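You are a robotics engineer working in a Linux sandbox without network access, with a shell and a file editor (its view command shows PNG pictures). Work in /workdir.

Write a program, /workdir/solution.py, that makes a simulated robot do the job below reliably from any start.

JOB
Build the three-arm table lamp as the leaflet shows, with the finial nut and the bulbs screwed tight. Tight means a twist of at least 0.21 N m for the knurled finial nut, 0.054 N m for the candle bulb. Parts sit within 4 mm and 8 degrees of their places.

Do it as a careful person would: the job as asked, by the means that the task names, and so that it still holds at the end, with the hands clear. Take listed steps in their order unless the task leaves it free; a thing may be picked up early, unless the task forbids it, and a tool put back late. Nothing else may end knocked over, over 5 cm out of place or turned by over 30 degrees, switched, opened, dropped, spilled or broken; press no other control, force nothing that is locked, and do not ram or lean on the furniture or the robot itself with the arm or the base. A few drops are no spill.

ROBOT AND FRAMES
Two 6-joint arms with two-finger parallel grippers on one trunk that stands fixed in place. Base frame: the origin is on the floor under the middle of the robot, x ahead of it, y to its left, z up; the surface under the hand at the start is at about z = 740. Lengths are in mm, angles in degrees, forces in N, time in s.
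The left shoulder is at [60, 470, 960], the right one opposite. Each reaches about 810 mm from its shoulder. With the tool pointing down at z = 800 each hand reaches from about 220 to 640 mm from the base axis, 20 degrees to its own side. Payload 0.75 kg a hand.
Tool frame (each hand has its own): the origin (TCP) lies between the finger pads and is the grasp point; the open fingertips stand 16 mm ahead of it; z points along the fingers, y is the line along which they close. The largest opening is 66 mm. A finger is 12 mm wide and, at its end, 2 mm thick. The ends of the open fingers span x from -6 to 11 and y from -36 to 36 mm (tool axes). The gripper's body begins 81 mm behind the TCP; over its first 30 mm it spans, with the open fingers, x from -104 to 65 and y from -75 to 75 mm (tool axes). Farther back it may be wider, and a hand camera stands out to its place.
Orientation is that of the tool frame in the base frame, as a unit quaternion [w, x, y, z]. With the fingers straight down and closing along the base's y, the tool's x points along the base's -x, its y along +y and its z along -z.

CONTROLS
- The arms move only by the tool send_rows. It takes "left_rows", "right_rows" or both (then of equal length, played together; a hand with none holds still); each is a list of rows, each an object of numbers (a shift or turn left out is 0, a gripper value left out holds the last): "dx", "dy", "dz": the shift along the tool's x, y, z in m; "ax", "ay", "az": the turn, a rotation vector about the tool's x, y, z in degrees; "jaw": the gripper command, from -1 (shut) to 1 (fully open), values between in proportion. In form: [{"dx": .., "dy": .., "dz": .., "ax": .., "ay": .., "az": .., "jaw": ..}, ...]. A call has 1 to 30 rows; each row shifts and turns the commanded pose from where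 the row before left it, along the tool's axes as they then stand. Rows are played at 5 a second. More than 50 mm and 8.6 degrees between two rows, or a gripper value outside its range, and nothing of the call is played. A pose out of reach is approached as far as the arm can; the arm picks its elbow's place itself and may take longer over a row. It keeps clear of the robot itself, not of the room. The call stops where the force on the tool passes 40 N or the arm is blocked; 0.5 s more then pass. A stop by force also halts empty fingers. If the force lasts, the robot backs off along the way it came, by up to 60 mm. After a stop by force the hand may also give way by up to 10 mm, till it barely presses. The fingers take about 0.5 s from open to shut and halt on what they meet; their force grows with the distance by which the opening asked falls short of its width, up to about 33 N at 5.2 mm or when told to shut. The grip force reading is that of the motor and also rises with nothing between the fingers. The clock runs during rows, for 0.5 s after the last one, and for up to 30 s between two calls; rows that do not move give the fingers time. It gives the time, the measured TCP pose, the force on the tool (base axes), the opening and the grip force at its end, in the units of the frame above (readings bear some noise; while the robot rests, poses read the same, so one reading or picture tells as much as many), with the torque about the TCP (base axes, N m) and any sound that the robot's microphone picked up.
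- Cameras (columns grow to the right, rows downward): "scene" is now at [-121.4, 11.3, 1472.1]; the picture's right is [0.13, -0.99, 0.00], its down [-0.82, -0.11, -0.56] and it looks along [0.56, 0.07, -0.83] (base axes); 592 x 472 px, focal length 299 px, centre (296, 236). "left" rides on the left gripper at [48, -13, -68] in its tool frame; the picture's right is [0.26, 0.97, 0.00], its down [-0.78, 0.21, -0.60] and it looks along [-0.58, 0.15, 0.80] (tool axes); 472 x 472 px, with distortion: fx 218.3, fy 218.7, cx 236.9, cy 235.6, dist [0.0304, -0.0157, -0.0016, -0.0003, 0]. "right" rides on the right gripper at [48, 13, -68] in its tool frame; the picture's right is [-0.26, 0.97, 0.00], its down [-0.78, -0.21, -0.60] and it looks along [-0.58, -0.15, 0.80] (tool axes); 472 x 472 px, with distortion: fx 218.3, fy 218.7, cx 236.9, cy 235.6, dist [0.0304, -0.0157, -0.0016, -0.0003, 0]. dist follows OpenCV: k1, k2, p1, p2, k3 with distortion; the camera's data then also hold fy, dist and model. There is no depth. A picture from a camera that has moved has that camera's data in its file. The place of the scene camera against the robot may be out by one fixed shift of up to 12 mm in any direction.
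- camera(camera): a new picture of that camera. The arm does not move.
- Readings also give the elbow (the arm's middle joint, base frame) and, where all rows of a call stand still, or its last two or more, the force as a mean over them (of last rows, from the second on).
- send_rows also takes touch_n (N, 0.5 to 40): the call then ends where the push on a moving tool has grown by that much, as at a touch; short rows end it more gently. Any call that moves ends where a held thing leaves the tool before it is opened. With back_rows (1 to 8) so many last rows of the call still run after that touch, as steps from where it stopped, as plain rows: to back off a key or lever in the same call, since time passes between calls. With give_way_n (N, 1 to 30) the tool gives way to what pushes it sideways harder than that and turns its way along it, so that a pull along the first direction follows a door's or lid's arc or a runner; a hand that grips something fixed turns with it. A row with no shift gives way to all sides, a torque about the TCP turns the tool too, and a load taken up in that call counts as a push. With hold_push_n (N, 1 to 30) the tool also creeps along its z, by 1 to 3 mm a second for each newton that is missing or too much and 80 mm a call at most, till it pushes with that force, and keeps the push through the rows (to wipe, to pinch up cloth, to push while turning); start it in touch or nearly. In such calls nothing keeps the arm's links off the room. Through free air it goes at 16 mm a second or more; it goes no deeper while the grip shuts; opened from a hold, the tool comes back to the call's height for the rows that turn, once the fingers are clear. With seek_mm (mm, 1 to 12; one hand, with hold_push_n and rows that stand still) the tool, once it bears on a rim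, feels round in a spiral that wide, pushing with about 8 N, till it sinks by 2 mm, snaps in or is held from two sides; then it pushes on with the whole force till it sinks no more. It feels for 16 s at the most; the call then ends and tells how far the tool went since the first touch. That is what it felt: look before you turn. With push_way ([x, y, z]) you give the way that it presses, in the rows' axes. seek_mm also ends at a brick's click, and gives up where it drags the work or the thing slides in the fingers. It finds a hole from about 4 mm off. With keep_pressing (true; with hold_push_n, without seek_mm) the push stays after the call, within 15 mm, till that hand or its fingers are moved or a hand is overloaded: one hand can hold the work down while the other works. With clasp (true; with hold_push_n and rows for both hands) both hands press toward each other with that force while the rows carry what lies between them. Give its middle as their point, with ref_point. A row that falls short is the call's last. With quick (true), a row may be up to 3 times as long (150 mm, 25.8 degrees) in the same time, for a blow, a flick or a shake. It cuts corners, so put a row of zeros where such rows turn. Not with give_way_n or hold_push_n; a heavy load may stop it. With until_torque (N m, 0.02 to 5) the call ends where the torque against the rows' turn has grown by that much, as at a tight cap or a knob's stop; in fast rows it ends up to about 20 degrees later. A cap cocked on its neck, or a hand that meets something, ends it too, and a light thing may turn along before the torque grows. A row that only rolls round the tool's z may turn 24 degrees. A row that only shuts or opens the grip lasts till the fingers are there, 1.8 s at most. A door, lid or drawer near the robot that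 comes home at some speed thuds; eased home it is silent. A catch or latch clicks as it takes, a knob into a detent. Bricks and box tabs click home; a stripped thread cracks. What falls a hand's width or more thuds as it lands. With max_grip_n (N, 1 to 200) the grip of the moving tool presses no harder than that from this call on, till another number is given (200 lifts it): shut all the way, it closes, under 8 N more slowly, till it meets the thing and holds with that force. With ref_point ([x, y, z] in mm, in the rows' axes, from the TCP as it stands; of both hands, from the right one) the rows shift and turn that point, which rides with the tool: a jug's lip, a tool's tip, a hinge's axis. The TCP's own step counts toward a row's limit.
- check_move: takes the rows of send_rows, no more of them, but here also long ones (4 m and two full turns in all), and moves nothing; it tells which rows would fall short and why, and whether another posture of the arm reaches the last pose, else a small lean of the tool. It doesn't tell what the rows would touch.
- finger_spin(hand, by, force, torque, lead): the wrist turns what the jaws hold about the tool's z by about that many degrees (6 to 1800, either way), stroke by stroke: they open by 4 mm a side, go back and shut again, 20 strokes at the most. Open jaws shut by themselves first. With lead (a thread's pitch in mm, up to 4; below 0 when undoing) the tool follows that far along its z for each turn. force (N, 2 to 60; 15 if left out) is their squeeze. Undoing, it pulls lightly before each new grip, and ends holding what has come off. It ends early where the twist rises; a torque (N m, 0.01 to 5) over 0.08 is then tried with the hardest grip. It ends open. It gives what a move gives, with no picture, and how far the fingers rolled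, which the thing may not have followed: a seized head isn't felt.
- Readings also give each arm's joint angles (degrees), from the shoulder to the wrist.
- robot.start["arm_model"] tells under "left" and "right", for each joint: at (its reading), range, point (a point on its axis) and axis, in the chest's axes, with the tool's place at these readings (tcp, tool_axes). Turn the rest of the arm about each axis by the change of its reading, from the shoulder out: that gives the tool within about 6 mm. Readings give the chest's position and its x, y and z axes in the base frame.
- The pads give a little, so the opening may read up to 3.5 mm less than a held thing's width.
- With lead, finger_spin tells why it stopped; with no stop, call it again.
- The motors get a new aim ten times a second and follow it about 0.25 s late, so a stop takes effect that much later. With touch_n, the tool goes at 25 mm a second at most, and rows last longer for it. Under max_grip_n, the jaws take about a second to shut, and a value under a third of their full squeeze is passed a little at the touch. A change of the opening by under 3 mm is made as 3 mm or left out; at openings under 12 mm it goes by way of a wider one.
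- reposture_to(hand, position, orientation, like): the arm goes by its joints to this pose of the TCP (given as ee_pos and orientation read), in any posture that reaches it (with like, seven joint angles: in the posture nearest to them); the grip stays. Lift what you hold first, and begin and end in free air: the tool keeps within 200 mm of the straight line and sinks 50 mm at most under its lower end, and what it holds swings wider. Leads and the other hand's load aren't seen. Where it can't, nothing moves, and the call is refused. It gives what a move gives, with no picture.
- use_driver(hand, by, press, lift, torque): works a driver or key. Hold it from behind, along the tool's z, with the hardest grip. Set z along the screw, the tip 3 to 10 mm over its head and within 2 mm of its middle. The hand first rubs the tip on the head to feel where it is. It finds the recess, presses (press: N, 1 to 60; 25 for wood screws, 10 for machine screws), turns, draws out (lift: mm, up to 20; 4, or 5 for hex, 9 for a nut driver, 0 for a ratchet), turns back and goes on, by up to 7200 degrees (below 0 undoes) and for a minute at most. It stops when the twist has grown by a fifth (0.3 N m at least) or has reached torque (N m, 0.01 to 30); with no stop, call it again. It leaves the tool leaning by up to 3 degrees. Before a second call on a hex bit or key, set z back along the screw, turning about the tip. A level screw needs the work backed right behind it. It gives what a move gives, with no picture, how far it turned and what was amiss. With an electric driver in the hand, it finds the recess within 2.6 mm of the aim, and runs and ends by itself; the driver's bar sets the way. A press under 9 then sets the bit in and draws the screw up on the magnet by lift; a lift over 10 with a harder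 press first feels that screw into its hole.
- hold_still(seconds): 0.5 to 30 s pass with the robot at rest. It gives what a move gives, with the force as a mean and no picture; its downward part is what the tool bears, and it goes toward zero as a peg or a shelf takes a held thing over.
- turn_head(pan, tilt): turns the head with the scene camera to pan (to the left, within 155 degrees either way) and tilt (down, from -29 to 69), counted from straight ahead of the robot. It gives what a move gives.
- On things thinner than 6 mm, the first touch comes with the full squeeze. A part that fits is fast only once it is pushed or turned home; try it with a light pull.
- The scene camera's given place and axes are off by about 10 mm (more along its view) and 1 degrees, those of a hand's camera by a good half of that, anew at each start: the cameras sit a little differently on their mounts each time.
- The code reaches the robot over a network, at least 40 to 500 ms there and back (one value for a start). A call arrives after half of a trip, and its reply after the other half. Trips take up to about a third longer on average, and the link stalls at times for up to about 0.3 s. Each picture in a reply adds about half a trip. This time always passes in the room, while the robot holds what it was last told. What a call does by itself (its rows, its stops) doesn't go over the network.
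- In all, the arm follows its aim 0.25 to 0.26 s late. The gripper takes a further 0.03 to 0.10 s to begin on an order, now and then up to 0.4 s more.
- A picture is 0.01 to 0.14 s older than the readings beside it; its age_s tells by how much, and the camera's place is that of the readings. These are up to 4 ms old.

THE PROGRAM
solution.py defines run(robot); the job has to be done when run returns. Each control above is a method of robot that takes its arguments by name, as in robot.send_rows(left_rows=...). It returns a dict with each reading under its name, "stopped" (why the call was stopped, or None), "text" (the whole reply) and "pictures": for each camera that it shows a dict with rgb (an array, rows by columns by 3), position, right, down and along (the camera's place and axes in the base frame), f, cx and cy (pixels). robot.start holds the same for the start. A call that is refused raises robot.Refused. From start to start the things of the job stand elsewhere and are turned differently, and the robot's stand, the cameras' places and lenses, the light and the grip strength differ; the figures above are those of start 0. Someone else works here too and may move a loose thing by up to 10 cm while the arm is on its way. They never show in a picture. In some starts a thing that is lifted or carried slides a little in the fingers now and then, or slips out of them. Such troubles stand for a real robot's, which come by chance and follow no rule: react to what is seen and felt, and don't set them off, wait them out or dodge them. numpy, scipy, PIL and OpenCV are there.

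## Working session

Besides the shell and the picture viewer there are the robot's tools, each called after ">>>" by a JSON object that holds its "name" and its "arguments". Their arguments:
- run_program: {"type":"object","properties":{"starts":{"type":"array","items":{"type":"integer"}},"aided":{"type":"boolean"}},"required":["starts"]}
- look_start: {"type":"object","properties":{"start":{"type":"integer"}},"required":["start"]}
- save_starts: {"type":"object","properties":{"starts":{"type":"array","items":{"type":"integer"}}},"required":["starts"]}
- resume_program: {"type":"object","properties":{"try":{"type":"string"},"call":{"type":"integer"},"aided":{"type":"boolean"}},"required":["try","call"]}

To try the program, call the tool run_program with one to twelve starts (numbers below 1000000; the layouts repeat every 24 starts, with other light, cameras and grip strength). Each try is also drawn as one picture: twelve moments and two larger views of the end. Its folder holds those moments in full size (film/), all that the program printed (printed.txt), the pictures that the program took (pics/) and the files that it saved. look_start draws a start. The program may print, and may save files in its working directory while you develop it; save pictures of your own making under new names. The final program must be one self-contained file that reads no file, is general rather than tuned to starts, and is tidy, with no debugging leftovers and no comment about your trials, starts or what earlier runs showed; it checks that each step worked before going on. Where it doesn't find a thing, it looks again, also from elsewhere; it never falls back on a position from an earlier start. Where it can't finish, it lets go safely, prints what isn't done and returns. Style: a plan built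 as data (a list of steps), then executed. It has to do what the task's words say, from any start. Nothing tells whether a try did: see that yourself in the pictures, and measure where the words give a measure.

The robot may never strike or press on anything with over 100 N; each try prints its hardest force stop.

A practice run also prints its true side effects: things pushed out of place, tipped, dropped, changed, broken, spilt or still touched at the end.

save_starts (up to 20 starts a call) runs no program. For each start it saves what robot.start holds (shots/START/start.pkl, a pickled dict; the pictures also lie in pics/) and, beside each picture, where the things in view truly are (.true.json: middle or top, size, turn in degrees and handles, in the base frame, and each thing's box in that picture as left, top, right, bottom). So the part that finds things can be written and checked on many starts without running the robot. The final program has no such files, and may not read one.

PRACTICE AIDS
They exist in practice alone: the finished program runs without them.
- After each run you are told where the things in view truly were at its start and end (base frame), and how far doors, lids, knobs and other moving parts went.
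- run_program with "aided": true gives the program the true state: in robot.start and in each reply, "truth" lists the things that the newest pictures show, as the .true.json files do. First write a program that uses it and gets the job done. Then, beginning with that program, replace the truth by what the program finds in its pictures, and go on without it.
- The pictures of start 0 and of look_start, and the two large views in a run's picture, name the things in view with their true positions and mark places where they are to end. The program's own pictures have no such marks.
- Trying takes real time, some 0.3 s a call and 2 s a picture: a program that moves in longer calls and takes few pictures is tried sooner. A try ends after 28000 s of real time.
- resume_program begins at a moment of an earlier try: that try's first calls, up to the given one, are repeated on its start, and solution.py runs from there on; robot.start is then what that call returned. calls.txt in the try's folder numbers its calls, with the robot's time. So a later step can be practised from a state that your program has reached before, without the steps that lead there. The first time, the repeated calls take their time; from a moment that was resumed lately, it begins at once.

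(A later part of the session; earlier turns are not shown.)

```bash
cd /workdir/dev; cat src/60_planner*
```

```text
# ------------------------------------------------------------------ planning

# For each part, the kind of its host and its goal there.
MOUNTS = dict(stem=Goal("foot", shift(0, 0, 36), 124), bead=Goal("foot", shift(0, 0, 72), 88),
              hub=Goal("foot", shift(0, 0, 102), 58, period=120), arm=Goal("hub", shift(HOLE, 0, 27), 20.8, 4, period=360),
              cover=Goal("foot", shift(0, 0, 136), 24), nut=Goal("foot", shift(0, 0, 158), 2, turn=-220),
              pan=Goal("arm", shift(SOCKET, 0, 10), 34, 7), sleeve=Goal("arm", shift(SOCKET, 0, 13.4), 30.6),
              bulb=Goal("arm", shift(SOCKET, 0, 39.3), 4.7, 2.85), shade=Goal("arm", shift(SOCKET, 0, 13.4), 87, 4.2, 2))
THIRDS, FACINGS = np.array([0, 120, 240]), np.arange(0, 120, 5)
FOOT_RADIUS, LAMP_RADIUS = 66.0, 116.0
EASY_TRANSFER, STOPOVER_COST = 40.0, 25.0


def excess(value, easy, limit):
    """A cost that begins where a value is no longer easy, and is 10 at its limit."""
    return 10 * np.maximum(0, (value - easy) / (limit - easy)) ** 3


def level_distance(points, others):
    """From each of the points to the nearest of the others, as seen from above."""
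    return cKDTree(others[:, :2]).query(points[..., :2])[0]


def girth(part):
    return length((part.skin - part.middle)[:, :2]).max()


def least_cost(part, ways):
    return best_transfer(grasps_of(part), ways, ways, 360, 100).cost / 2


class Planner:
    """Chooses hands, grasps and places.  It moves nothing."""

    def __init__(self, room, hands):
        self.room, self.hands = room, hands
        self.foot = room.of_kind("foot")[0]
        self.shunned = []       # tool poses at which something went wrong

    def spans(self, points):
        """How far the points are from each hand's shoulder, as seen from above."""
        return length((points[..., None, :] - [hand.arm.shoulder for hand in self.hands])[..., :2])

    def nearest_hand(self, point):
        return self.hands[self.spans(point).argmin()]

    def loose(self):
        return [part for part in self.room.besides([self.foot]) if part.host is None]

    # Where the lamp is built.

    def facing_costs(self, sites):
        """For each site and each bearing of the lamp's arms, how hard the sockets are to reach."""
        spans = self.spans(sites[..., None, None, :] + (HOLE + SOCKET) * spin(Z, FACINGS[:, None] + THIRDS)[..., :3, X])
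        return (excess(spans.min(-1), 500, 548) + 0.2 * excess(spans.max(-1), 640, 760) + 0.002 * spans.min(-1)).sum(-1)

    def lane(self, sites):
        return np.linspace(self.foot.pose[:3, 3], sites, 12, axis=-2)

    def blocks(self, part, sites, radius):
        """Whether a part is in the foot's lane to each site, or within a radius of the site."""
        gaps = length((self.lane(sites) - part.middle)[..., :2]) - girth(part)
        return (gaps.min(-1) < FOOT_RADIUS + 8) | (gaps[..., -1] < radius)

    def site(self):
        """Where the foot should stand for a hand to reach the nut and each bulb from straight above."""
        sites = grid_over((320, -260), (600, 260), 6, MAT_TOP).reshape(-1, 3)
        sites = sites[self.room.mat.depth(sites) > 35]
        spans, low = self.spans(sites), self.room.fixed[self.room.fixed[:, Z] < MAT_TOP + 60]
        costs = (self.facing_costs(sites).min(-1) + excess(spans.min(-1), 500, 548) + excess(spans[:, 1], 540, 620)
                 + excess(-self.room.mat.depth(sites), -FOOT_RADIUS - 5, -42)
                 + excess(-level_distance(self.lane(sites), low).min(-1), -FOOT_RADIUS - 30, -FOOT_RADIUS - 8)
                 + 0.01 * length(sites - self.foot.pose[:3, 3])
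                 + sum(1.5 * self.blocks(part, sites, LAMP_RADIUS) for part in self.loose() if part.kind != "arm"))
        return sites[costs.argmin()]

    def built_at(self, site):
        """Points on the lamp as it will stand at the site with its arms."""
        poses = dict(foot=shift(site) @ spin(Z, FACINGS[self.facing_costs(site).argmin(), None]))
        for kind in ("hub", "nut", "arm", "pan"):
            poses[kind] = poses[MOUNTS[kind].host] @ spin(Z, THIRDS if kind == "arm" else 0) @ MOUNTS[kind].seat
        return np.vstack([points for kind in poses for points in carried(poses[kind], SHAPES[kind].skin)])

    def later_points(self, part, site):
        """What will stand round a part once the lamp has its arms."""
        gone = [part, *self.room.family(self.foot), *self.room.of_kind("arm"), *self.room.of_kind("hub")]
        return np.vstack([self.room.points(gone), self.built_at(site)])

    def later_cost(self, part, pose, site):
        """How hard it will be to take the part from this pose then."""
        hands = [self.nearest_hand(site)] if part.kind == "nut" else self.hands
        obstacles = Obstacles(self.later_points(part, site), self.room.headroom)
        return least_cost(part, self.ways_to_take(part, pose, obstacles, hands, part.kind == "nut"))

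    def in_the_way(self, part, site):
        """Whether a loose part would be hard to take once the lamp has its arms."""
        at_risk = part.kind == "nut" or part.kind not in ("hub", "arm") and self.blocks(part, site, 280)
        return at_risk and self.later_cost(part, part.pose, site) > 15

    def place_aside(self, part, site):
        """A place on the mat where the part is out of the way and easy to take."""
        swept = carried(shift(self.lane(site)), self.foot.shape.skin[::9])
        taken, options = np.vstack([self.room.points([part]), self.built_at(site), *swept]), []
        hands = [self.spans(site).argmin()] if part.kind == "nut" else [0, 1]
        for goal in self.free_places(part, taken, lambda spots: 0.02 * length(spots - site) + 0.01 * length(
                spots - part.middle) + excess(self.spans(spots)[:, hands].min(-1), 510, 610)):
            later = self.later_cost(part, goal.pose, site)
            if later < 14:
                last_leg = least_cost(part, self.ways_to_give(part, goal, grasps_of(part), self.hands))
                options.append((later + min(self.direct(part, goal).cost, EASY_TRANSFER + STOPOVER_COST + last_leg), goal))
                if options[-1][0] < 20 or len(options) == 5:
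                    break
        if not options:
            raise Trouble(f"no room to set the {part.kind} aside")
        return min(options, key=lambda option: option[0])[1]

    def nearest_place(self, part):
        """A place on the mat where the hand that holds a part can put it down, well clear of the lamp."""
        taken, hand = self.room.points([part]), self.hands.index(part.host)
        places = self.free_places(part, taken, lambda spots: 0.01 * length(spots - part.middle) + excess(
            self.spans(spots)[:, hand], 460, 600) + excess(-length(spots - self.foot.pose[:3, 3]), -230, -130))
        for goal in places:
            if self.direct(part, goal, EASY_TRANSFER).hand:
                return goal
        raise Trouble(f"no room to put the {part.kind} down")

    def free_places(self, part, taken, dislike):
        """Places on the mat that are clear of the taken points, the better ones first."""
        spots = grid_over((215, -450), (660, 450), 10, MAT_TOP).reshape(-1, 3)
        seats, period = [] if part.kind in ("bulb", "arm") else [np.eye(4)], 360 if part.kind == "arm" else 10
        if part.kind in ("bulb", "arm") or part.pose[Z, Z] < 0.5 and part.kind != "pan":
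            for tilt in (90, -90) if part.fallen else [0] if part.kind == "arm" else [90]:
                seats += list(spin(Z, SPINS[::9]) @ resting(part.kind, tilt))
        radius = length(carried(seats[-1], part.shape.skin)[:, :2]).max()
        room = level_distance(spots, taken[::3]) - radius
        costs = np.where((room > 10) & (self.room.mat.depth(spots) > radius + 6), dislike(spots) + excess(-room, -50, -10), np.inf)
        for _ in range(24):
            if np.isfinite(costs.min()):
                spot = spots[costs.argmin()]
                costs[length(spots - spot) < 35] = np.inf
                yield from (Goal(None, shift(spot) @ seat, period=period) for seat in seats)

    # Where the parts go.

    def mounted(self, kind):
        return [part for part in self.room.family(self.foot) if part.kind == kind]

    def askew(self, part):
        return part.host is None and self.room.mat.afloat(part) > 100

    def lift(self, part):
        """How high a part is lifted when it is taken."""
        return 45 + self.askew(part) * MOUNTS[part.kind].entry * 0.7

    def spare(self, kind):
        """The parts of a kind that are still to be mounted, or the one that is in a hand or askew on the lamp."""
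        spare = [part for part in self.room.of_kind(kind) if part not in self.mounted(kind)]
        return [part for part in spare if part.host in self.hands or self.askew(part)] or spare

    def goals(self, kind):
        """The places on the lamp that may be filled next by a part of this kind."""
        goal = MOUNTS[kind]
        hosts, mounted, turns = self.mounted(goal.host), self.mounted(kind), [0]
        if goal.host == "arm":
            supply = self.nearest_hand(np.mean([part.middle for part in self.spare(kind)], 0))
            hosts = sorted((arm for arm in hosts if not any(part.host is arm for part in mounted)),
                           key=lambda arm: -length((arm.pose @ goal.seat)[:3, 3] - supply.arm.shoulder))
        if kind == "arm":
            turns = [turn for turn in THIRDS if all(abs(wrapped(turn - bearing(arm.seat[:3, 3]))) > 60 for arm in mounted)]
        if kind == "hub":
            turns = [self.turn_to_face(self.foot)]
        return [replace(goal, host=hosts[0], seat=spin(Z, turn) @ goal.seat) for turn in turns]

    def turn_to_face(self, part):
        """How far a part on the lamp's rod is from the bearing at which the hands reach all sockets best."""
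        costs = self.facing_costs(self.foot.pose[:3, 3])
        return wrapped(FACINGS[costs.argmin()] - bearing(part.pose[:3, X]), 120)

    def choose(self, kind):
        """The easiest of the spare parts of a kind, with its goal and what taking it there costs."""
        return min([(self.direct(part, goal).cost, part, goal) for part in self.spare(kind) for goal in self.goals(kind)],
                   key=lambda option: option[0])

    def turn_for_arm(self):
        """How far to turn the hub so that the next arm goes in easily."""
        hub, costs = self.mounted("hub")[0], {}
        seat = hub.seat
        for turn in (0, -30, 30, -60, 60, -90, 90, -120, 120):
            if min(costs.values(), default=np.inf) > 18 + abs(turn) / 20:
                hub.seat = seat @ spin(Z, turn)
                costs[turn] = self.choose("arm")[0] + (turn != 0) * (12 + abs(turn) / 20)
        hub.seat = seat
        return min(costs, key=costs.get)

    # How they get there.

    def ways_to_take(self, part, pose, obstacles, hands=None, upright=False):
        return Ways(hands or self.hands, taking(pose @ grasps_of(part), self.lift(part)), grip_on(part).width, obstacles,
                    0.9 if upright else 0.08, self.shunned)

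    def ways_to_give(self, part, goal, grasps, hands):
        return Ways(hands, giving(goal.pose @ grasps, goal), grip_on(part).width, self.room.obstacles([part]),
                    1.5 if goal.turn else 0.04, self.shunned, 45 if goal.host else 0)

    def direct(self, part, goal, ceiling=np.inf):
        """The best transfer of a part, from the hand or from where it lies, straight to a goal."""
        if part.host in self.hands:
            grasps = spin(Z, SPINS)[None] @ inverse(part.seat)
            return best_transfer(grasps, None, self.ways_to_give(part, goal, grasps, [part.host]), goal.period, ceiling)
        grasps, take = grasps_of(part), self.ways_to_take(part, part.pose, self.room.obstacles([part]))
        return best_transfer(grasps, take, self.ways_to_give(part, goal, grasps, self.hands), goal.period, ceiling)

    def next_leg(self, part, goal):
        """How to move a part toward a goal, and where to: there, or to a place where it can be taken anew."""
        best, leg = self.direct(part, goal), goal
        if best.cost > EASY_TRANSFER and (part.kind != "arm" or part.fallen):
            grasps, obstacles, total = grasps_of(part), self.room.obstacles([part]), best.cost
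            give = self.ways_to_give(part, goal, grasps, self.hands)
            hands = self.spans(part.middle).argmin(), self.spans(goal.pose[:3, 3]).argmin()
            for stop in self.free_places(part, self.room.points([part]), lambda spots: excess(
                    self.spans(spots)[:, hands], 480, 680).sum(1) + 0.01 * length(spots - part.middle)):
                first = self.direct(part, stop, total - STOPOVER_COST)
                if first.hand:
                    take = self.ways_to_take(part, stop.pose, obstacles)
                    second = best_transfer(grasps, take, give, goal.period, total - STOPOVER_COST - first.cost)
                    if second.hand:
                        best, leg, total = first, stop, first.cost + second.cost + STOPOVER_COST
                if total < STOPOVER_COST + EASY_TRANSFER and leg is not goal:
                    break
        if not best.hand:
            raise Trouble(f"no way to bring the {part.kind} to its place")
        return best, leg

    def handle(self, handles, moved, motions):
        """By which of the handles, and how, a hand can take part of the lamp through a row of motions."""
        obstacles, options = self.room.obstacles(self.room.family(moved)), []
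        for part in handles:
            T, width = part.pose @ grasps_of(part), grip_on(part).width
            take = Ways(self.hands, taking(T)[:4], width, self.room.obstacles([part]), 0.08, self.shunned)
            stops = [*(motion @ T for motion in motions[::4]), backed(motions[-1] @ T, 50)]
            move = Ways(self.hands, [(pose, 0) for pose in stops], width, obstacles, 0, [])
            options.append((part, best_transfer(grasps_of(part), take, move, 360)))
        part, transfer = min(options, key=lambda option: option[1].cost)
        if not transfer.hand:
            raise Trouble(f"no way to move the {moved.kind}")
        return part, transfer

    def stroke(self, part):
        """The best clockwise stroke on an upright part: the hand, the grasp that begins it, and its arc."""
        grasps, obstacles, options = grasps_of(part), self.room.obstacles([part]), []
        grasps = grasps[grasps[:, 0, Z, Z] < -0.85]
        T, counts = shift(part.pose[:3, 3]) @ grasps, np.arange(1, 29)
        runs = (np.arange(len(SPINS))[:, None] - np.r_[0, counts]) % len(SPINS)
        for hand in self.hands:
            ways = Ways([hand], [(T, 7), (withdrawn(T, hand), 0)], grip_on(part).width, obstacles, 0.8, [])
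            for row, joints in enumerate(ways.joints[hand][:, :, 0]):
                costs = ways.costs(hand, row)[0][runs]
                smooth = np.abs(np.diff(joints[runs], axis=1)).max(-1) < 40
                costs = np.maximum.accumulate(np.where(smooth, np.maximum(costs[:, 1:], costs[:, :1]), np.inf), 1) + 400 / counts
                first, count = np.unravel_index(costs.argmin(), costs.shape)
                options.append((costs.min(), hand, grasps[row, first], SPINS[counts[count]]))
        cost, *best = min(options, key=lambda option: option[0])
        if cost > 150:
            raise Trouble(f"no hand can turn the {part.kind}")
        return best

    # Where to look from.

    def viewpoint(self, hand, goal, T):
        """A pose near T from which the camera sees the goal past the held part, and not as it will on the way down."""
        part, view, entry = hand.load, hand.view, carried(goal.pose, UP * goal.entry)
        marks = goal.host.skin[np.argsort(length(goal.host.skin - entry))[:150:3]]
        offsets = np.array(list(itertools.product(range(-44, 45, 22), range(-44, 45, 22), (0, 25))))
        joints = hand.arm.joints_for(shift(offsets) @ T)
        usable = strain(joints) < max(4, strain(hand.arm.joints_for(T)))
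        usable[usable] = self.room.obstacles([part]).gap(hand.arm, joints[usable], hand.opening, part.seat_skin) > 12
        eye = carried(T @ inverse(view.tool), view.eye) - entry
        worth = np.minimum(angle_between(eye + offsets, eye - 25 * UP), 28) / 28 - 0.004 * length(offsets)
        for k in np.flatnonzero(usable):
            points = carried(view.tool @ inverse(T), marks - offsets[k])
            worth[k] += 2 * np.mean(view.shows(view.pixels(points)) & ~hidden(view.eye, points, part.shape, view.tool @ part.seat))
        return shift(offsets[np.where(usable, worth, -1).argmax()]) @ T if usable.any() else T

    def outlooks(self, hand, point, count, distance=150):
        """Postures from which the camera sees a point from different sides."""
        leans = np.arange(-45, 46, 15)[:, None]
        poses = (shift(point) @ spin(Z, SPINS[::3]) @ spin(Y, leans + 180) @ shift(0.45 * distance, 0, -distance)).reshape(-1, 4, 4)
        joints = hand.arm.joints_for(poses)
        joints = joints[strain(joints) < 4]
        if len(joints):
            joints = joints[self.room.obstacles().gap(hand.arm, joints, FULL_OPENING) > 25]
        eyes, chosen = hand.arm.camera(joints, hand.arm.errors)[:, :3, 3], []
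        worth = 150 - angle_between(eyes - point, UP)
        for _ in range(min(count, len(joints))):
            chosen.append(np.argmax(worth - 0.08 * effort(joints, joints[chosen[-1]] if chosen else hand.joints)))
            worth = np.minimum(worth, length(eyes - eyes[chosen[-1]]))
        return joints[chosen]
```

```bash
cd /workdir/dev; cat src/25_shapes* | head -150; cat lib.py; cat lg.sh; cat v2.py
```

```text
# ------------------------------------------------------------------ shapes of the parts

NOTHING, BRASS, BLUE, PINK, WHITE, BLACK, STEEL, WOOD, FELT, CLOTH, STUFFS = range(11)
MAT_TOP, TABLE_TOP = 749.0, 740.0
HOLE, SOCKET = 18.0, 82.0       # from the rod to an arm's peg, and from there to its socket
WORK_SPACE = (190, -600), (810, 660)


class Lathe:
    """A turned body about z.  Its outline is a list of (radius, height), from the bottom round the outside."""

    def __init__(self, stuff, outline, at=(0, 0, 0)):
        self.stuff, self.outline, self.at = stuff, np.array(outline, float), np.array(at, float)
        self.low = self.outline[:, 1].min() - 1
        corners = np.round((self.outline - [0, self.low]) * 4 * 16 - 8).astype(np.int32)
        self.section = np.zeros(tuple(corners.max(0)[::-1] // 16 + 4), np.uint8)
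        cv2.fillPoly(self.section, [corners], 1, shift=4)
        self.filled = np.maximum.accumulate(self.section[:, ::-1], 1)[:, ::-1]
        self.runs = np.roll(self.outline, -1, 0) - self.outline
        self.sharp = angle_between(self.runs, np.roll(self.runs, 1, 0)) > 40

    def cell(self, points):
        points = points - self.at
        return (np.clip((points[..., Z] - self.low) * 4, 0, self.section.shape[0] - 1).astype(int),
                np.minimum(np.hypot(points[..., X], points[..., Y]) * 4, self.section.shape[1] - 1).astype(int))

    def holds(self, points):
        return self.section[self.cell(points)] > 0

    def wraps(self, points):
        return self.filled[self.cell(points)] > 0

    def along_outline(self, spacing):
        """Radius, height and the outline's direction at evenly spaced places."""
        reach = np.r_[0, np.cumsum(length(self.runs))]
        at = np.arange(spacing / 2, reach[-1], spacing)
        run = np.searchsorted(reach, at) - 1
        way = unit(self.runs)[run]
        return *(self.outline[run] + way * (at - reach[run])[:, None]).T, way

    def ring(self, radius, height, angle):
        return np.stack(np.broadcast_arrays(radius * np.cos(angle), radius * np.sin(angle), height), -1) + self.at

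    def edges(self, eye, spacing):
        """Points on the lines that may show from this eye, and the lines' directions."""
        eye = eye - self.at
        radius, height, way = self.along_outline(spacing)
        with np.errstate(all="ignore"):
            grazing = (radius + way[:, 0] * (eye[Z] - height) / way[:, 1]) / np.hypot(eye[X], eye[Y])
        rim = (np.abs(grazing) < 1) & (radius > 0.5)
        lines = []
        for side in (-1, 1):
            angle = math.atan2(eye[Y], eye[X]) + side * np.arccos(grazing[rim])
            lines.append((self.ring(radius[rim], height[rim], angle), self.ring(*way[rim].T, angle) - self.at))
        for k in np.flatnonzero(self.outline[:, 0] > 0):
            radius, height = self.outline[k]
            angle = np.linspace(0, 2 * np.pi, max(10, int(2 * np.pi * radius / spacing)), endpoint=False)
            if not self.sharp[k]:
                outward = eye[X] * np.cos(angle) + eye[Y] * np.sin(angle) - radius
                before, after = (outward * run[1] - (eye[Z] - height) * run[0] for run in self.runs[[k - 1, k]])
                angle = angle[before * after < 0]
            lines.append((self.ring(radius, height, angle), self.ring(1, 0, angle + np.pi / 2) - self.at))
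        return lines

    def skin(self, spacing):
        radius, height, _ = self.along_outline(spacing)
        return np.vstack([self.ring(r, h, np.linspace(0, 2 * np.pi, int(2 * np.pi * r / spacing) + 1, endpoint=False))
                          for r, h in [*zip(radius, height), *self.outline[self.sharp]]])


class Block:
    """A box between two corners; of NOTHING, it is a hole in what was listed before it."""

    def __init__(self, stuff, low, high, turn=0.0):
        self.stuff, self.box, self.turn = stuff, np.array([low, high], float), spin(Z, turn)[:3, :3]

    def holds(self, points):
        points = points @ self.turn
        return ((points >= self.box[0]) & (points <= self.box[1])).all(-1)

    wraps = holds

    def edges(self, eye, spacing):
        lines = []
        for axis, one, other in itertools.product(range(3), (0, 1), (0, 1)):
            count = max(3, int((self.box[1, axis] - self.box[0, axis]) / spacing))
            points = np.linspace(*self.box, 2 * count + 1)[1::2]
            points[:, axis - 1], points[:, axis - 2] = self.box[one, axis - 1], self.box[other, axis - 2]
            lines.append((points @ self.turn.T, np.tile(self.turn[:, axis], (count, 1))))
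        return lines

    def skin(self, spacing):
        spans = [np.linspace(low, high, int((high - low) / spacing) + 2) for low, high in self.box.T]
        points = np.stack(np.meshgrid(*spans), -1).reshape(-1, 3)
        return points[((points == self.box[0]) | (points == self.box[1])).any(1)] @ self.turn.T


class Tube:
    """A round bar that is bent in the plane of x and z, along a list of (x, z)."""

    def __init__(self, stuff, radius, bends):
        self.stuff, self.radius, self.bends = stuff, radius, np.insert(np.array(bends, float), Y, 0, 1)
        self.core = self.middle(2.0)[0]

    def middle(self, spacing):
        runs = np.diff(self.bends, axis=0)
        reach = np.r_[0, np.cumsum(length(runs))]
        at = np.arange(spacing / 2, reach[-1], spacing)
        run = np.searchsorted(reach, at) - 1
        return self.bends[run] + unit(runs)[run] * (at - reach[run])[:, None], unit(runs)[run]

    def holds(self, points):
        held = np.abs(points[..., Y]) < self.radius
        near = points[held]
        squares = np.sum(near ** 2, 1)[:, None] - 2 * near @ self.core.T + np.sum(self.core ** 2, 1)
        held[held] = (squares < self.radius ** 2).any(1)
        return held

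    wraps = holds

    def edges(self, eye, spacing):
        points, way = self.middle(spacing)
        across = unit(np.cross(way, eye - points)) * self.radius
        return [(points + across, way), (points - across, way)]

    def skin(self, spacing):
        points, way = self.middle(spacing)
        ways = [np.cross(way, [0, 1, 0]), np.array([0, 1.0, 0])]
        return np.vstack([points + self.radius * (ways[0] * math.cos(a) + ways[1] * math.sin(a))
                          for a in np.arange(8) * np.pi / 4])


class Shape:
    """A part's shape, made of bodies."""

    def __init__(self, *bodies):
        self.bodies = bodies
        self.skin = np.vstack([body.skin(2.5) for body in bodies if body.stuff])
        self.box = np.array([self.skin.min(0) - 0.05, self.skin.max(0) + 0.05])
        self.middle, self.reach = self.box.mean(0), length(self.box[1] - self.box[0]) / 2
        self.stuff = max(bodies, key=lambda body: len(body.skin(4))).stuff

    def stuff_at(self, points):
        stuff = np.zeros(points.shape[:-1], np.uint8)
        for body in self.bodies:
            stuff[body.holds(points)] = body.stuff
        return stuff

    def wraps(self, points):
"""dev loader: executes the source modules into this namespace"""
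import glob, os, json, pickle, sys, time
for _f in sorted(glob.glob('/workdir/dev/src/*.py')):
    exec(compile(open(_f).read(), _f, 'exec'), globals())
np.set_printoptions(suppress=True, linewidth=200, precision=2)
from PIL import Image
def cam_of(P):
    T=shift(P['position']); u,_,v=np.linalg.svd(np.array([P['right'],P['down'],P['along']]).T); T[:3,:3]=u@v; return T
def load_views(run,upto=999):
    arms=[Arm('left'),Arm('right')]; V=[]; L=pickle.load(open(f'/workdir/runs/{run}/log.pkl','rb'))
    for i,e in enumerate(L[:upto]):
        if e['name']=='camera' and e['kw']['camera']!='scene':
            h=e['kw']['camera']; a=arms[h=='right']; P=e['r']['pictures'][h]
            v=View(a,P,a.backward(cam_of(P)@inverse(a.given_mount)),e['last'][h+'_gripper_width']); v.index=i; V.append(v)
    return arms,V
def montage(ims,out,cols=4,scale=1.0):
    ims=[cv2.resize(np.ascontiguousarray(i),None,fx=scale,fy=scale,interpolation=cv2.INTER_AREA if scale<1 else cv2.INTER_CUBIC) for i in ims]
    h=max(i.shape[0] for i in ims); w=max(i.shape[1] for i in ims); W=np.zeros((h*-(-len(ims)//cols),w*cols,3),np.uint8)
    for j,i in enumerate(ims): W[j//cols*h:j//cols*h+i.shape[0],j%cols*w:j%cols*w+i.shape[1]]=i if i.ndim==3 else i[...,None]
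    Image.fromarray(W).save(out if out[0]=='/' else '/workdir/dev/'+out)
S7=[0,3,5,6,9,10,13,14,19,20,21,23]
def calibrated(n):
    run=f'007_start{n}'; arms,V=load_views(run,38); E,P=pickle.load(open(f'/workdir/dev/cal_{run}.pkl','rb'))
    for a,e in zip(arms,E): a.errors=e
    for v in V: v.place()
    for a in arms: balance_colours(a,V)
    return arms,V,P
def truth_of(n): return json.load(open(glob.glob(f'/workdir/shots/{n%24}/pics/*scene*.true.json')[0]))['things']
NAMES={'lamp foot':'foot','brass stem':'stem','china bead':'bead','lamp hub':'hub','hub cover':'cover','lamp arm':'arm','drip pan':'pan','candle sleeve':'sleeve','tulip shade':'shade'}
def ortho(v,T,ur,vr,s=3,gamma=1):
    u,w=np.meshgrid(np.arange(ur[0],ur[1],1/s),np.arange(vr[1],vr[0],-1/s))
    px=v.pixels(carried(T,np.stack([u,w,0*u],-1).reshape(-1,3))).reshape(u.shape+(2,)).astype(np.float32)
    return cv2.remap(np.clip((v.rgb/255.)**gamma*255,0,255).astype(np.uint8),px,None,cv2.INTER_CUBIC)
def draw(v,parts,im,s=1,o=(0,0),col=(255,0,0),others=()):
    L=sight(v,[(p.shape,p.pose) for p in parts],others)
    for p,n in zip(v.pixels(L.points),L.normals):
        q=(p-o+.5)*s-.5; t=n[::-1]*[1,-1]*1.2
        cv2.line(im,tuple(((q-t)*16).astype(int).tolist()),tuple(((q+t)*16).astype(int).tolist()),col,1,cv2.LINE_AA,4)
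    return im
def crop(v,parts,size=300,pad=1.25,others=(),gamma=.75,text=''):
    px=v.pixels(np.vstack([p.skin for p in parts])); px=px[(px>-500).all(1)]; px=np.clip(px,-20,492) if len(px) else np.zeros((1,2)); c=(px.min(0)+px.max(0))/2; r=max((px.max(0)-px.min(0)).max()/2*pad,12); s=size/(2*r); o=c-r
    im=cv2.warpAffine(np.clip((v.rgb/255)**gamma*255,0,255).astype(np.uint8),np.array([[s,0,(.5-o[0])*s-.5],[0,s,(.5-o[1])*s-.5]]),(size,size),flags=cv2.INTER_CUBIC)
    im=draw(v,parts,im,s,o,others=others); cv2.putText(im,text,(2,12),0,.42,(0,0,0),3); cv2.putText(im,text,(2,12),0,.42,(255,255,255),1); return im
def tilt_of(T): return float(angle_between(T[:3,2],UP))
def room_of(n):
    m,leaf,cl,arms=pickle.load(open(f'/workdir/dev/room_{n}.pkl','rb')); mat=Mat.__new__(Mat); mat.__dict__.update(m)
    parts=[Part(k,p) for k,p in pickle.load(open(f'/workdir/dev/found_{n}.pkl','rb'))]
    racks=[carried(shift(*p.pose[:2,3],MAT_TOP)@spin(Z,bearing(p.pose[:3,0])),SHAPES['rack'].skin) for p in parts if p.kind=='arm']
    return Room(mat,parts,np.vstack([leaf,cl,*racks])),arms
COL=dict(foot=(200,200,200),stem=(255,160,0),bead=(0,0,255),hub=(255,255,0),arm=(200,170,0),cover=(255,100,0),nut=(255,0,0),pan=(160,120,0),sleeve=(255,255,255),bulb=(0,255,255),shade=(255,120,200))
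def topview(room,s=.45,text='',extra=()):
    im=np.zeros((int(680*s),int(1250*s),3),np.uint8); px=lambda p:(np.clip(((830-p[...,0])*s).astype(int),0,im.shape[0]-1),np.clip(((650-p[...,1])*s).astype(int),0,im.shape[1]-1))
    g=grid_over(*WORK_SPACE,1.5).reshape(-1,3); im[px(g[room.mat.depth(g)>0])]=(20,60,30); im[px(room.fixed)]=(110,110,110)
    for sh in ([60,470],[60,-470]):
        for r in (500,560):
            a=np.linspace(0,6.3,500); im[px(np.c_[sh[0]+r*np.cos(a),sh[1]+r*np.sin(a)])]=(90,90,200)
    for p in sorted(room.parts,key=lambda p:p.middle[2]): im[px(p.skin)]=COL[p.kind]
    for e in extra: im[px(e)]=(0,255,0)
    cv2.putText(im,text,(2,14),0,.5,(255,255,255),1); return im
def run_arms(run,k=None):
    f=sorted(glob.glob(f'/workdir/runs/{run}/state_*.pkl'))[0] if k is None else f'/workdir/runs/{run}/state_{k}.pkl'
    S=pickle.load(open(f,'rb')); arms={}
    for d,a in S['hands']:
        arms[a['side']]=Arm(a['side']); arms[a['side']].__dict__.update(a)
    return arms
_views={}
def view_of(run,arms,rec):
    n,side,joints,opening,focal,centre,dist=rec
    if (run,n) not in _views:
        f=glob.glob(f'/workdir/runs/{run}/views/{n}.pkl') or glob.glob(f'/workdir/runs/{run}/pics/{n:03d}_{side}.*[gG]'); assert f,(run,n)
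        v=View(arms[side],dict(rgb=cv2.imdecode(pickle.load(open(f[0],'rb'))[0],1) if f[0].endswith('pkl') else np.array(Image.open(f[0]).convert('RGB')),f=focal[0],fy=focal[1],cx=centre[0]+.5,cy=centre[1]+.5,dist=dist),joints,opening); v.number=n; _views[run,n]=v
    return _views[run,n]
def records(run,k):
    arms=run_arms(run); R=pickle.load(open(f'/workdir/runs/{run}/fits_{k}.pkl','rb'))
    for r in R:
        try: r['V']=[view_of(run,arms,v) for v in r['views']]
        except AssertionError: r['V']=None
        m=r['axes']@from_step(r['step'])@inverse(r['axes']); r['n']=r['views'][-1][0]
        r['before']=[Part(k,p) for k,p in r['parts']]; r['after']=[Part(k,m@p) for k,p in r['parts']]; r['O']=[Part(k,p) for k,p in r['others']]
    return R
def job_of(run,k):
    S=pickle.load(open(f'/workdir/runs/{run}/state_{k}.pkl','rb')); src=open('/workdir/dev/wrap.py').read(); G=dict(globals(),Dev=type('Dev',(),{}))
    exec(src[src.index('def restore'):src.index('real_carry_out,')],G)
    class R: start={f'{s}_{k}':v for s in('left','right') for k,v in dict(orientation=[0,0,1,0],ee_pos=[300,0,1000],gripper_width=66,torque=[0,0,0],wrist_force=[0,0,0]).items()}
    job=Job(R); G['restore'](job,S); return job
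#!/bin/bash
# lg.sh RUN from to
awk -v a=$2 -v b=$3 '$1>=a && $1<=b' /workdir/runs/$1/log.txt | sed -E 's/ +/ /g; s/^ //; s/\[ /[/g; s/ [0-9.]+s$//; s/locate_lamp foot/lamp/; s/ true/ T/; s/glide (l|r)[a-z]+/g\1/; s/\.0([] ])/\1/g' | cut -d' ' -f1,3- | cut -c1-170
# v2.py RUN:n ...  : full views with the believed lines of the last fit made in them
import sys
from lib import *
ims=[]
for a in sys.argv[1:]:
    run,n=a.split(':'); n=int(n); run=glob.glob(f'/workdir/runs/{run.replace("_","_start")}')[0].split('/')[-1]
    steps=[int(l.split()[3]) for l in open(f'/workdir/runs/{run}/log.txt') if ' STEP ' in l and int(l.split()[0])<n]
    arms=run_arms(run); d=pickle.load(open(f'/workdir/runs/{run}/views/{n}.pkl','rb')); v=view_of(run,arms,d[1])
    im=np.clip((v.rgb/255)**.8*255,0,255).astype(np.uint8); t=''
    for r in pickle.load(open(f'/workdir/runs/{run}/fits_{steps[-1]}.pkl','rb')):
        if r['views'][-1][0]==n:
            m=r['axes']@from_step(r['step'])@inverse(r['axes']); L=sight(v,[(SHAPES[k],m@p) for k,p in r['parts']],[Part(k,p) for k,p in r['others']])
            for p in v.pixels(L.points).round().astype(int): im[p[1],p[0]]=(255,0,0)
            t+=f" {r['parts'][0][0]} {r['support']:.2f}"
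    cv2.putText(im,a+t,(4,16),0,.5,(255,255,0),1); ims.append(im)
montage(ims,'a.png',cols=min(len(ims),3))
```

```bash
cd /workdir/dev; ./lg.sh 057_start54 868 900
```

```text
869 swing right 3 [498.4 -331.5 835.6] [24 38 80 -17 77 -150] miss [-0.6 2 -1.4]
870 locate bulb [0.5 0.8 -0.4 -0.2 -1.6 -0] sup 0.74/0.74 n94
871 gr [495.3 -342.6 804] miss [-0.2 1.4 -0.6] 0.6 F [1.4 1 2.8] w 50.2
872 locate bulb [-0.4 -0.2 -0.8 0.2 -0.2 0.2] sup 0.77/0.77 n185
873 gr [494.6 -349.8 784.7] miss [0.7 1.1 -0.5] 0.1 F [1.1 0.2 2.6] w 50.2
874 locate bulb [0 0.2 -1.1 0.2 0.4 -0.2] sup 0.76/0.73 n277
875 gr [493.1 -352.8 775.3] miss [-0.5 1.2 -0.2] 0.3 F [1.7 1.6 2] w 50.2
876 shut right F [1.6 1 8.4] w 31.6 12.8
877 note_load bulb [0.6 -0.2 0.4 0.2 -0.1 -1.3] sup 0.70/0.70 n81
877 kept bulb 0.95 142
878 gr [492.8 -355.2 820.2] miss [-1.4 -0.1 -1.5] 0.3 F [0.7 0 -4.5] w 31.6
879 kept bulb 0.88 142
879 plan bulb held [495.7 -359.2 808.4] -> [479.7 -163.1 920.1] right lean 99 camera up cost 4 [0 49.5]
881 swing right 3 [498.9 -151.1 1010.3] [16 33 95 104 81 47] miss [-2.6 0.5 -2.2]
882 kept bulb 0.74 142
882 lamp [1.2 0.2 1.1 -0.2 -0.1 0.8] sup 0.51/0.51 n427 T [383 -131 829] tilt 0 err [3.9 1.3 0.9]
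882 locate_lamp arm [0.4 -0.5 0.3 0 -0.3 0.2] sup 0.55/0.55 n342 T [444 -153 883] tilt 0 relerr [-0.1 -0.2 1.8]
883 gr [480.7 -172.7 984.2] miss [-0 0.9 1] 0.3 F [1.5 1.2 2.1] w 31.6
884 gr [481 -174.2 969.2] miss [0.3 -0.6 1] 0.2 F [-4.3 -1.1 2.8] w 31.6
885 kept bulb 0.77 142
885 lamp [-0.2 0.5 -0.3 -0.1 0.3 -0.1] sup 0.51/0.50 n1041 T [383 -131 829] tilt 0 err [3.2 1.5 0.2]
885 locate_lamp arm [0.5 -0.5 0.8 0 -0.3 0] sup 0.51/0.47 n641 T [444 -153 883] tilt 0 relerr [-0 -0.3 2.5]
886 gr [481.2 -174 960.4] miss [0.7 -0.5 0.7] 0.2 F [-2.2 0 2.1] w 31.6
887 kept bulb 0.76 142
887 lamp [0.1 0.3 -0 0 0.3 -0] sup 0.51/0.50 n1024 T [383 -131 829] tilt 0 err [3.6 1.4 0.5]
887 locate_lamp arm [0.2 -0.3 0.6 0 -0 -0] sup 0.51/0.46 n612 T [444 -153 883] tilt 0 relerr [-0.2 -0 2.3]
888 gr [479.8 -174 956.9] miss [-0.8 -0.4 -1.1] 0.3 F [2.2 0.3 0.8] w 31.6
889 gr [480.5 -173.8 954.6] miss [-0.1 -0.3 -0.6] 0.1 F [-5.6 -2 3] w 31.6
890 gr [480.4 -173.4 951.9] miss [-0.2 0.2 -0.5] 0.2 F [-4.1 -0.7 1.8] w 31.6
891 gr [480.9 -173.4 949.6] miss [0.3 0.2 -0] 0.3 F [-4 -0.2 2.4] w 31.6
891 PECK bulb [0 0] [0.3 0.3 -5.1] True
892 gr [481.4 -173.2 949.3] miss [0.5 0.1 2.8] 0.5 F [-6 -2.4 4.6] w 31.6
893 kept bulb 0.78 142
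894 gr [481.5 -172.5 949.6] miss [0.1 0.7 0.1] 0.2 F [-6.8 -1.6 4] w 31.6
896 gr [480.9 -222.2 942.5] miss [-0.1 0.1 -0.3] 0.4 F [3.8 0.9 -2.5] w 49.7
897 lamp [0.2 -0.1 0.1 0.2 0.4 0.3] sup 0.44/0.44 n1097 T [383 -131 829] tilt 0 err [3.4 1 0.9]
897 locate_lamp arm [-0.4 -0.9 0.6 0 0.3 0.6] sup 0.41/0.41 n437 T [444 -152 883] tilt 0 relerr [-0.7 -0.7 2.1]
897 find_on_seat bulb [0.3 0.3 1.5 -0.7 0.5 -0] sup 0.07/0.07 n77
897 TROUBLE the bulb isn't on its seat
897 SEARCH bulb [480.8 -161.9 954.3]
898 swing right 3 [481.6 -237.8 943.3] [12 21 96 50 64 73] miss [0.8 -1.9 -0.6]
900 swing right 3 [482.5 -129.2 958.6] [35 32 64 11 76 117] miss [1.7 -0.6 4]
```

```bash
cd /workdir/dev; export OPENBLAS_NUM_THREADS=1; python3 v2.py 057_54:887 057_54:893 057_54:897 057_54:899 057_54:901 057_54:903; sed -n 150,277p src/25_shapes.py
```

```text
    def wraps(self, points):
        """Whether the points lie in the shape or in one of its hollows."""
        return np.any([body.wraps(points) for body in self.bodies if body.stuff], 0)

    def meets(self, eye, targets):
        """What the lines from the eye through the targets meet first, and at what distance."""
        ways = unit(targets - eye)
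        with np.errstate(all="ignore"):
            walls = (self.box[:, None] - eye) / ways
        first, last = np.maximum(walls.min(0).max(1), 0), walls.max(0).min(1)
        stuff, distance = np.zeros(len(ways), np.uint8), np.full(len(ways), np.inf)
        crossing = np.flatnonzero(first < last)
        if len(crossing):
            steps = np.linspace(first[crossing], last[crossing], min(90, int((last - first).max() / 0.9) + 2), axis=1)
            met = self.stuff_at(eye + ways[crossing, None] * steps[..., None])
            hit = (np.arange(len(crossing)), (met > 0).argmax(1))
            stuff[crossing], distance[crossing] = met[hit], np.where(met[hit] > 0, steps[hit], np.inf)
        return stuff, distance

    def edges(self, eye, spacing):
        """The lines that show from this eye: points, the way across each line, and the stuff on either side."""
        points, ways = map(np.vstack, zip(*[line for body in self.bodies for line in body.edges(eye, spacing)]))
        sight = unit(points - eye)
        across = np.cross(sight, ways)
        plain = length(across) > 0.2
        points, across = points[plain], unit(across[plain])
        stuff, distance = self.meets(eye, np.vstack([points - 0.7 * across, points + 0.7 * across]))
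        stuff, behind = stuff.reshape(2, -1).T, distance.reshape(2, -1).T - length(points - eye)[:, None]
        shown = (behind.max(1) > -1.5) & (behind.min(1) < 4) & ((behind.min(1) > -4) | (behind.max(1) > 4))
        return points[shown], across[shown], stuff[shown]


def bored(bore, *outline):
    """An outline closed through a bore of this radius."""
    return [(bore, outline[0][1]), *outline, (bore, outline[-1][1])]


SHAPES = {
    "foot": Shape(Lathe(WHITE, bored(0, (66, 0), (66.1, 16.7), (62, 19), (36, 20))),
                  Lathe(BRASS, bored(0, (36, 20), (34, 24.8), (20.9, 30), (18, 36))),
                  Lathe(STEEL, bored(0, (3.8, 36), (3.8, 159.4), (1.5, 160)))),
    "stem": Shape(Lathe(BRASS, bored(4.2, (16, 0), (17.3, 2.7), (13.9, 6.4), (18.3, 9), (20.2, 13.4), (20.7, 18.8),
                                     (18.3, 24.9), (12.3, 31.1), (14, 33.9), (13.1, 36)))),
    "bead": Shape(Lathe(BLUE, bored(4.2, (10, 0), (13, 1), (16.8, 4.6), (19.3, 9.6), (20.3, 15), (19.3, 20.4),
                                    (16.8, 25.4), (13, 29), (10, 30))),
                  *[Lathe(BLACK, bored(0, (4.2, z), (4.2, z + 1.5))) for z in (0, 28.5)]),
    "hub": Shape(Lathe(BRASS, bored(4.1, (20.5, 0), (27.7, 5.3), (27.8, 25.2), (25.7, 26))),
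                 *[Block(NOTHING, (13.9, -4.1, 4), (22.1, 4.1, 26), turn) for turn in (0, 120, 240)]),
    "arm": Shape(Block(BRASS, (-3.85, -3.85, -19.3), (3.85, 3.85, 0)), Block(BRASS, (-5, -5.5, 0), (11.4, 5.5, 7)),
                 Block(BRASS, (-2.5, -2.5, -20.8), (2.5, 2.5, -19.3)),
                 Tube(BRASS, 3.3, [(11.4, 3.4), (21.2, 3.2), (29.5, -4.5), (35.6, -17.2), (45, -27.2), (61.3, -29.3),
                                   (75, -22.8), (81.4, -10), (82, -2.8)]),
                 Lathe(BRASS, bored(0, (4, -2.9), (15.7, 7.2), (15.7, 10)), (SOCKET, 0, 0)),
                 Lathe(BLACK, [(0, 10), (10.2, 10), (10.1, 44.2), (7.1, 44.2), (7.1, 31), (0, 31)], (SOCKET, 0, 0))),
    "cover": Shape(Lathe(BRASS, bored(4.2, (23.5, 0), (23.5, 7.8), (18.4, 12.2), (10, 13.6), (5, 14)))),
    "nut": Shape(Lathe(BRASS, bored(0, (14.1, 0), (14.1, 11.5), (6.8, 14.5), (9.4, 20.3), (1.5, 32.5)))),
    "pan": Shape(Lathe(BRASS, [(11, 0), (25.6, 0), (29.1, 1.5), (29.1, 11.4), (25.8, 11.4), (25.8, 3.3), (11, 3.3)])),
    "sleeve": Shape(Lathe(WHITE, bored(11, (14.5, 0), (14.5, 28)))),
    "bulb": Shape(Lathe(STEEL, bored(0, (3, 0), (5.8, 3.2), (6, 14.4))),
                  Lathe(WHITE, bored(0, (9.2, 14.4), (15.8, 28.3), (16.9, 36.3), (16, 45.5), (11.7, 57.4), (5.9, 66.8),
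                                     (1.8, 70.4)))),
    "shade": Shape(Lathe(PINK, [(20.8, 0), (23.2, 0), (25.1, 11.9), (27.3, 25), (26.8, 57), (28.7, 67.7), (26.5, 67.7),
                                (24.5, 57), (25, 25)])),
    "rack": Shape(Block(WOOD, (-11, -11, 0), (11, 11, 45)), Block(WOOD, (53, -9, 0), (69, 9, 14)),
                  Lathe(WOOD, bored(6.2, (16, 0), (16, 16)), (170.3, 10.2, 0))),
}

# How many of each there are, and the tilts at which they can come to rest.
COUNTS = dict(foot=1, stem=1, bead=1, hub=1, arm=3, cover=1, nut=1, pan=3, sleeve=3, bulb=3, shade=3)
RESTS = dict(foot=[0], stem=[0, 70, 115, 180], bead=[0, 90], hub=[0, 90, 180], arm=[0, 90, -90, 68, -68], cover=[0, 180],
             nut=[0, 115], pan=[0, 180], sleeve=[0, 90], bulb=[0, 72, 100], shade=[0, 88, 180])
RACK_TOP = 796.0


def resting(kind, tilt):
    """The pose of a part that rests at this tilt, with its middle over the origin.  An arm falls sideways."""
    shape = SHAPES[kind]
    pose = (spin(Y, -4.5) @ spin(X, tilt) if kind == "arm" and tilt else spin(Y, tilt)) @ shift(-shape.middle)
    return shift(0, 0, -carried(pose, shape.skin)[:, Z].min()) @ pose


@dataclass(eq=False)
class Part:
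    kind: str
    seat: np.ndarray        # its pose on its host
    host: object = None     # the part it is mounted on, the hand that holds it, or None if it lies loose
    support: float = 0.0    # how well the pictures bore it out when it was found
    lost: bool = False
    fallen: bool = False    # an arm that has to be taken from its side
    twist: float = 0.0      # the most it has been tightened with, in N m
    tight: bool = False

    @property
    def shape(self):
        return SHAPES[self.kind]

    @property
    def pose(self):
        return self.seat if self.host is None else self.host.pose @ self.seat

    @property
    def middle(self):
        return carried(self.pose, self.shape.middle)

    @property
    def skin(self):
        return carried(self.pose, self.shape.skin)

    @property
    def seat_skin(self):
        return carried(self.seat, self.shape.skin[::7])

    def pose_in(self, view):
        """Where it was when a picture was taken; it rides with the camera of the hand that holds it."""
        return view.tool @ self.seat if getattr(self.host, "arm", None) is view.arm else self.pose

    def put(self, pose, host):
        self.seat, self.host = pose if host is None else inverse(host.pose) @ pose, host

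    def move(self, motion):
        self.put(motion @ self.pose, self.host)

    def overlaps(self, other):
        """Whether the two could not both be there."""
        if length(self.middle - other.middle) > self.shape.reach + other.shape.reach:
            return False
        return any(np.mean(b.shape.wraps(carried(inverse(b.pose), a.skin[::5]))) > 0.15
                   for a, b in ((self, other), (other, self)))
```

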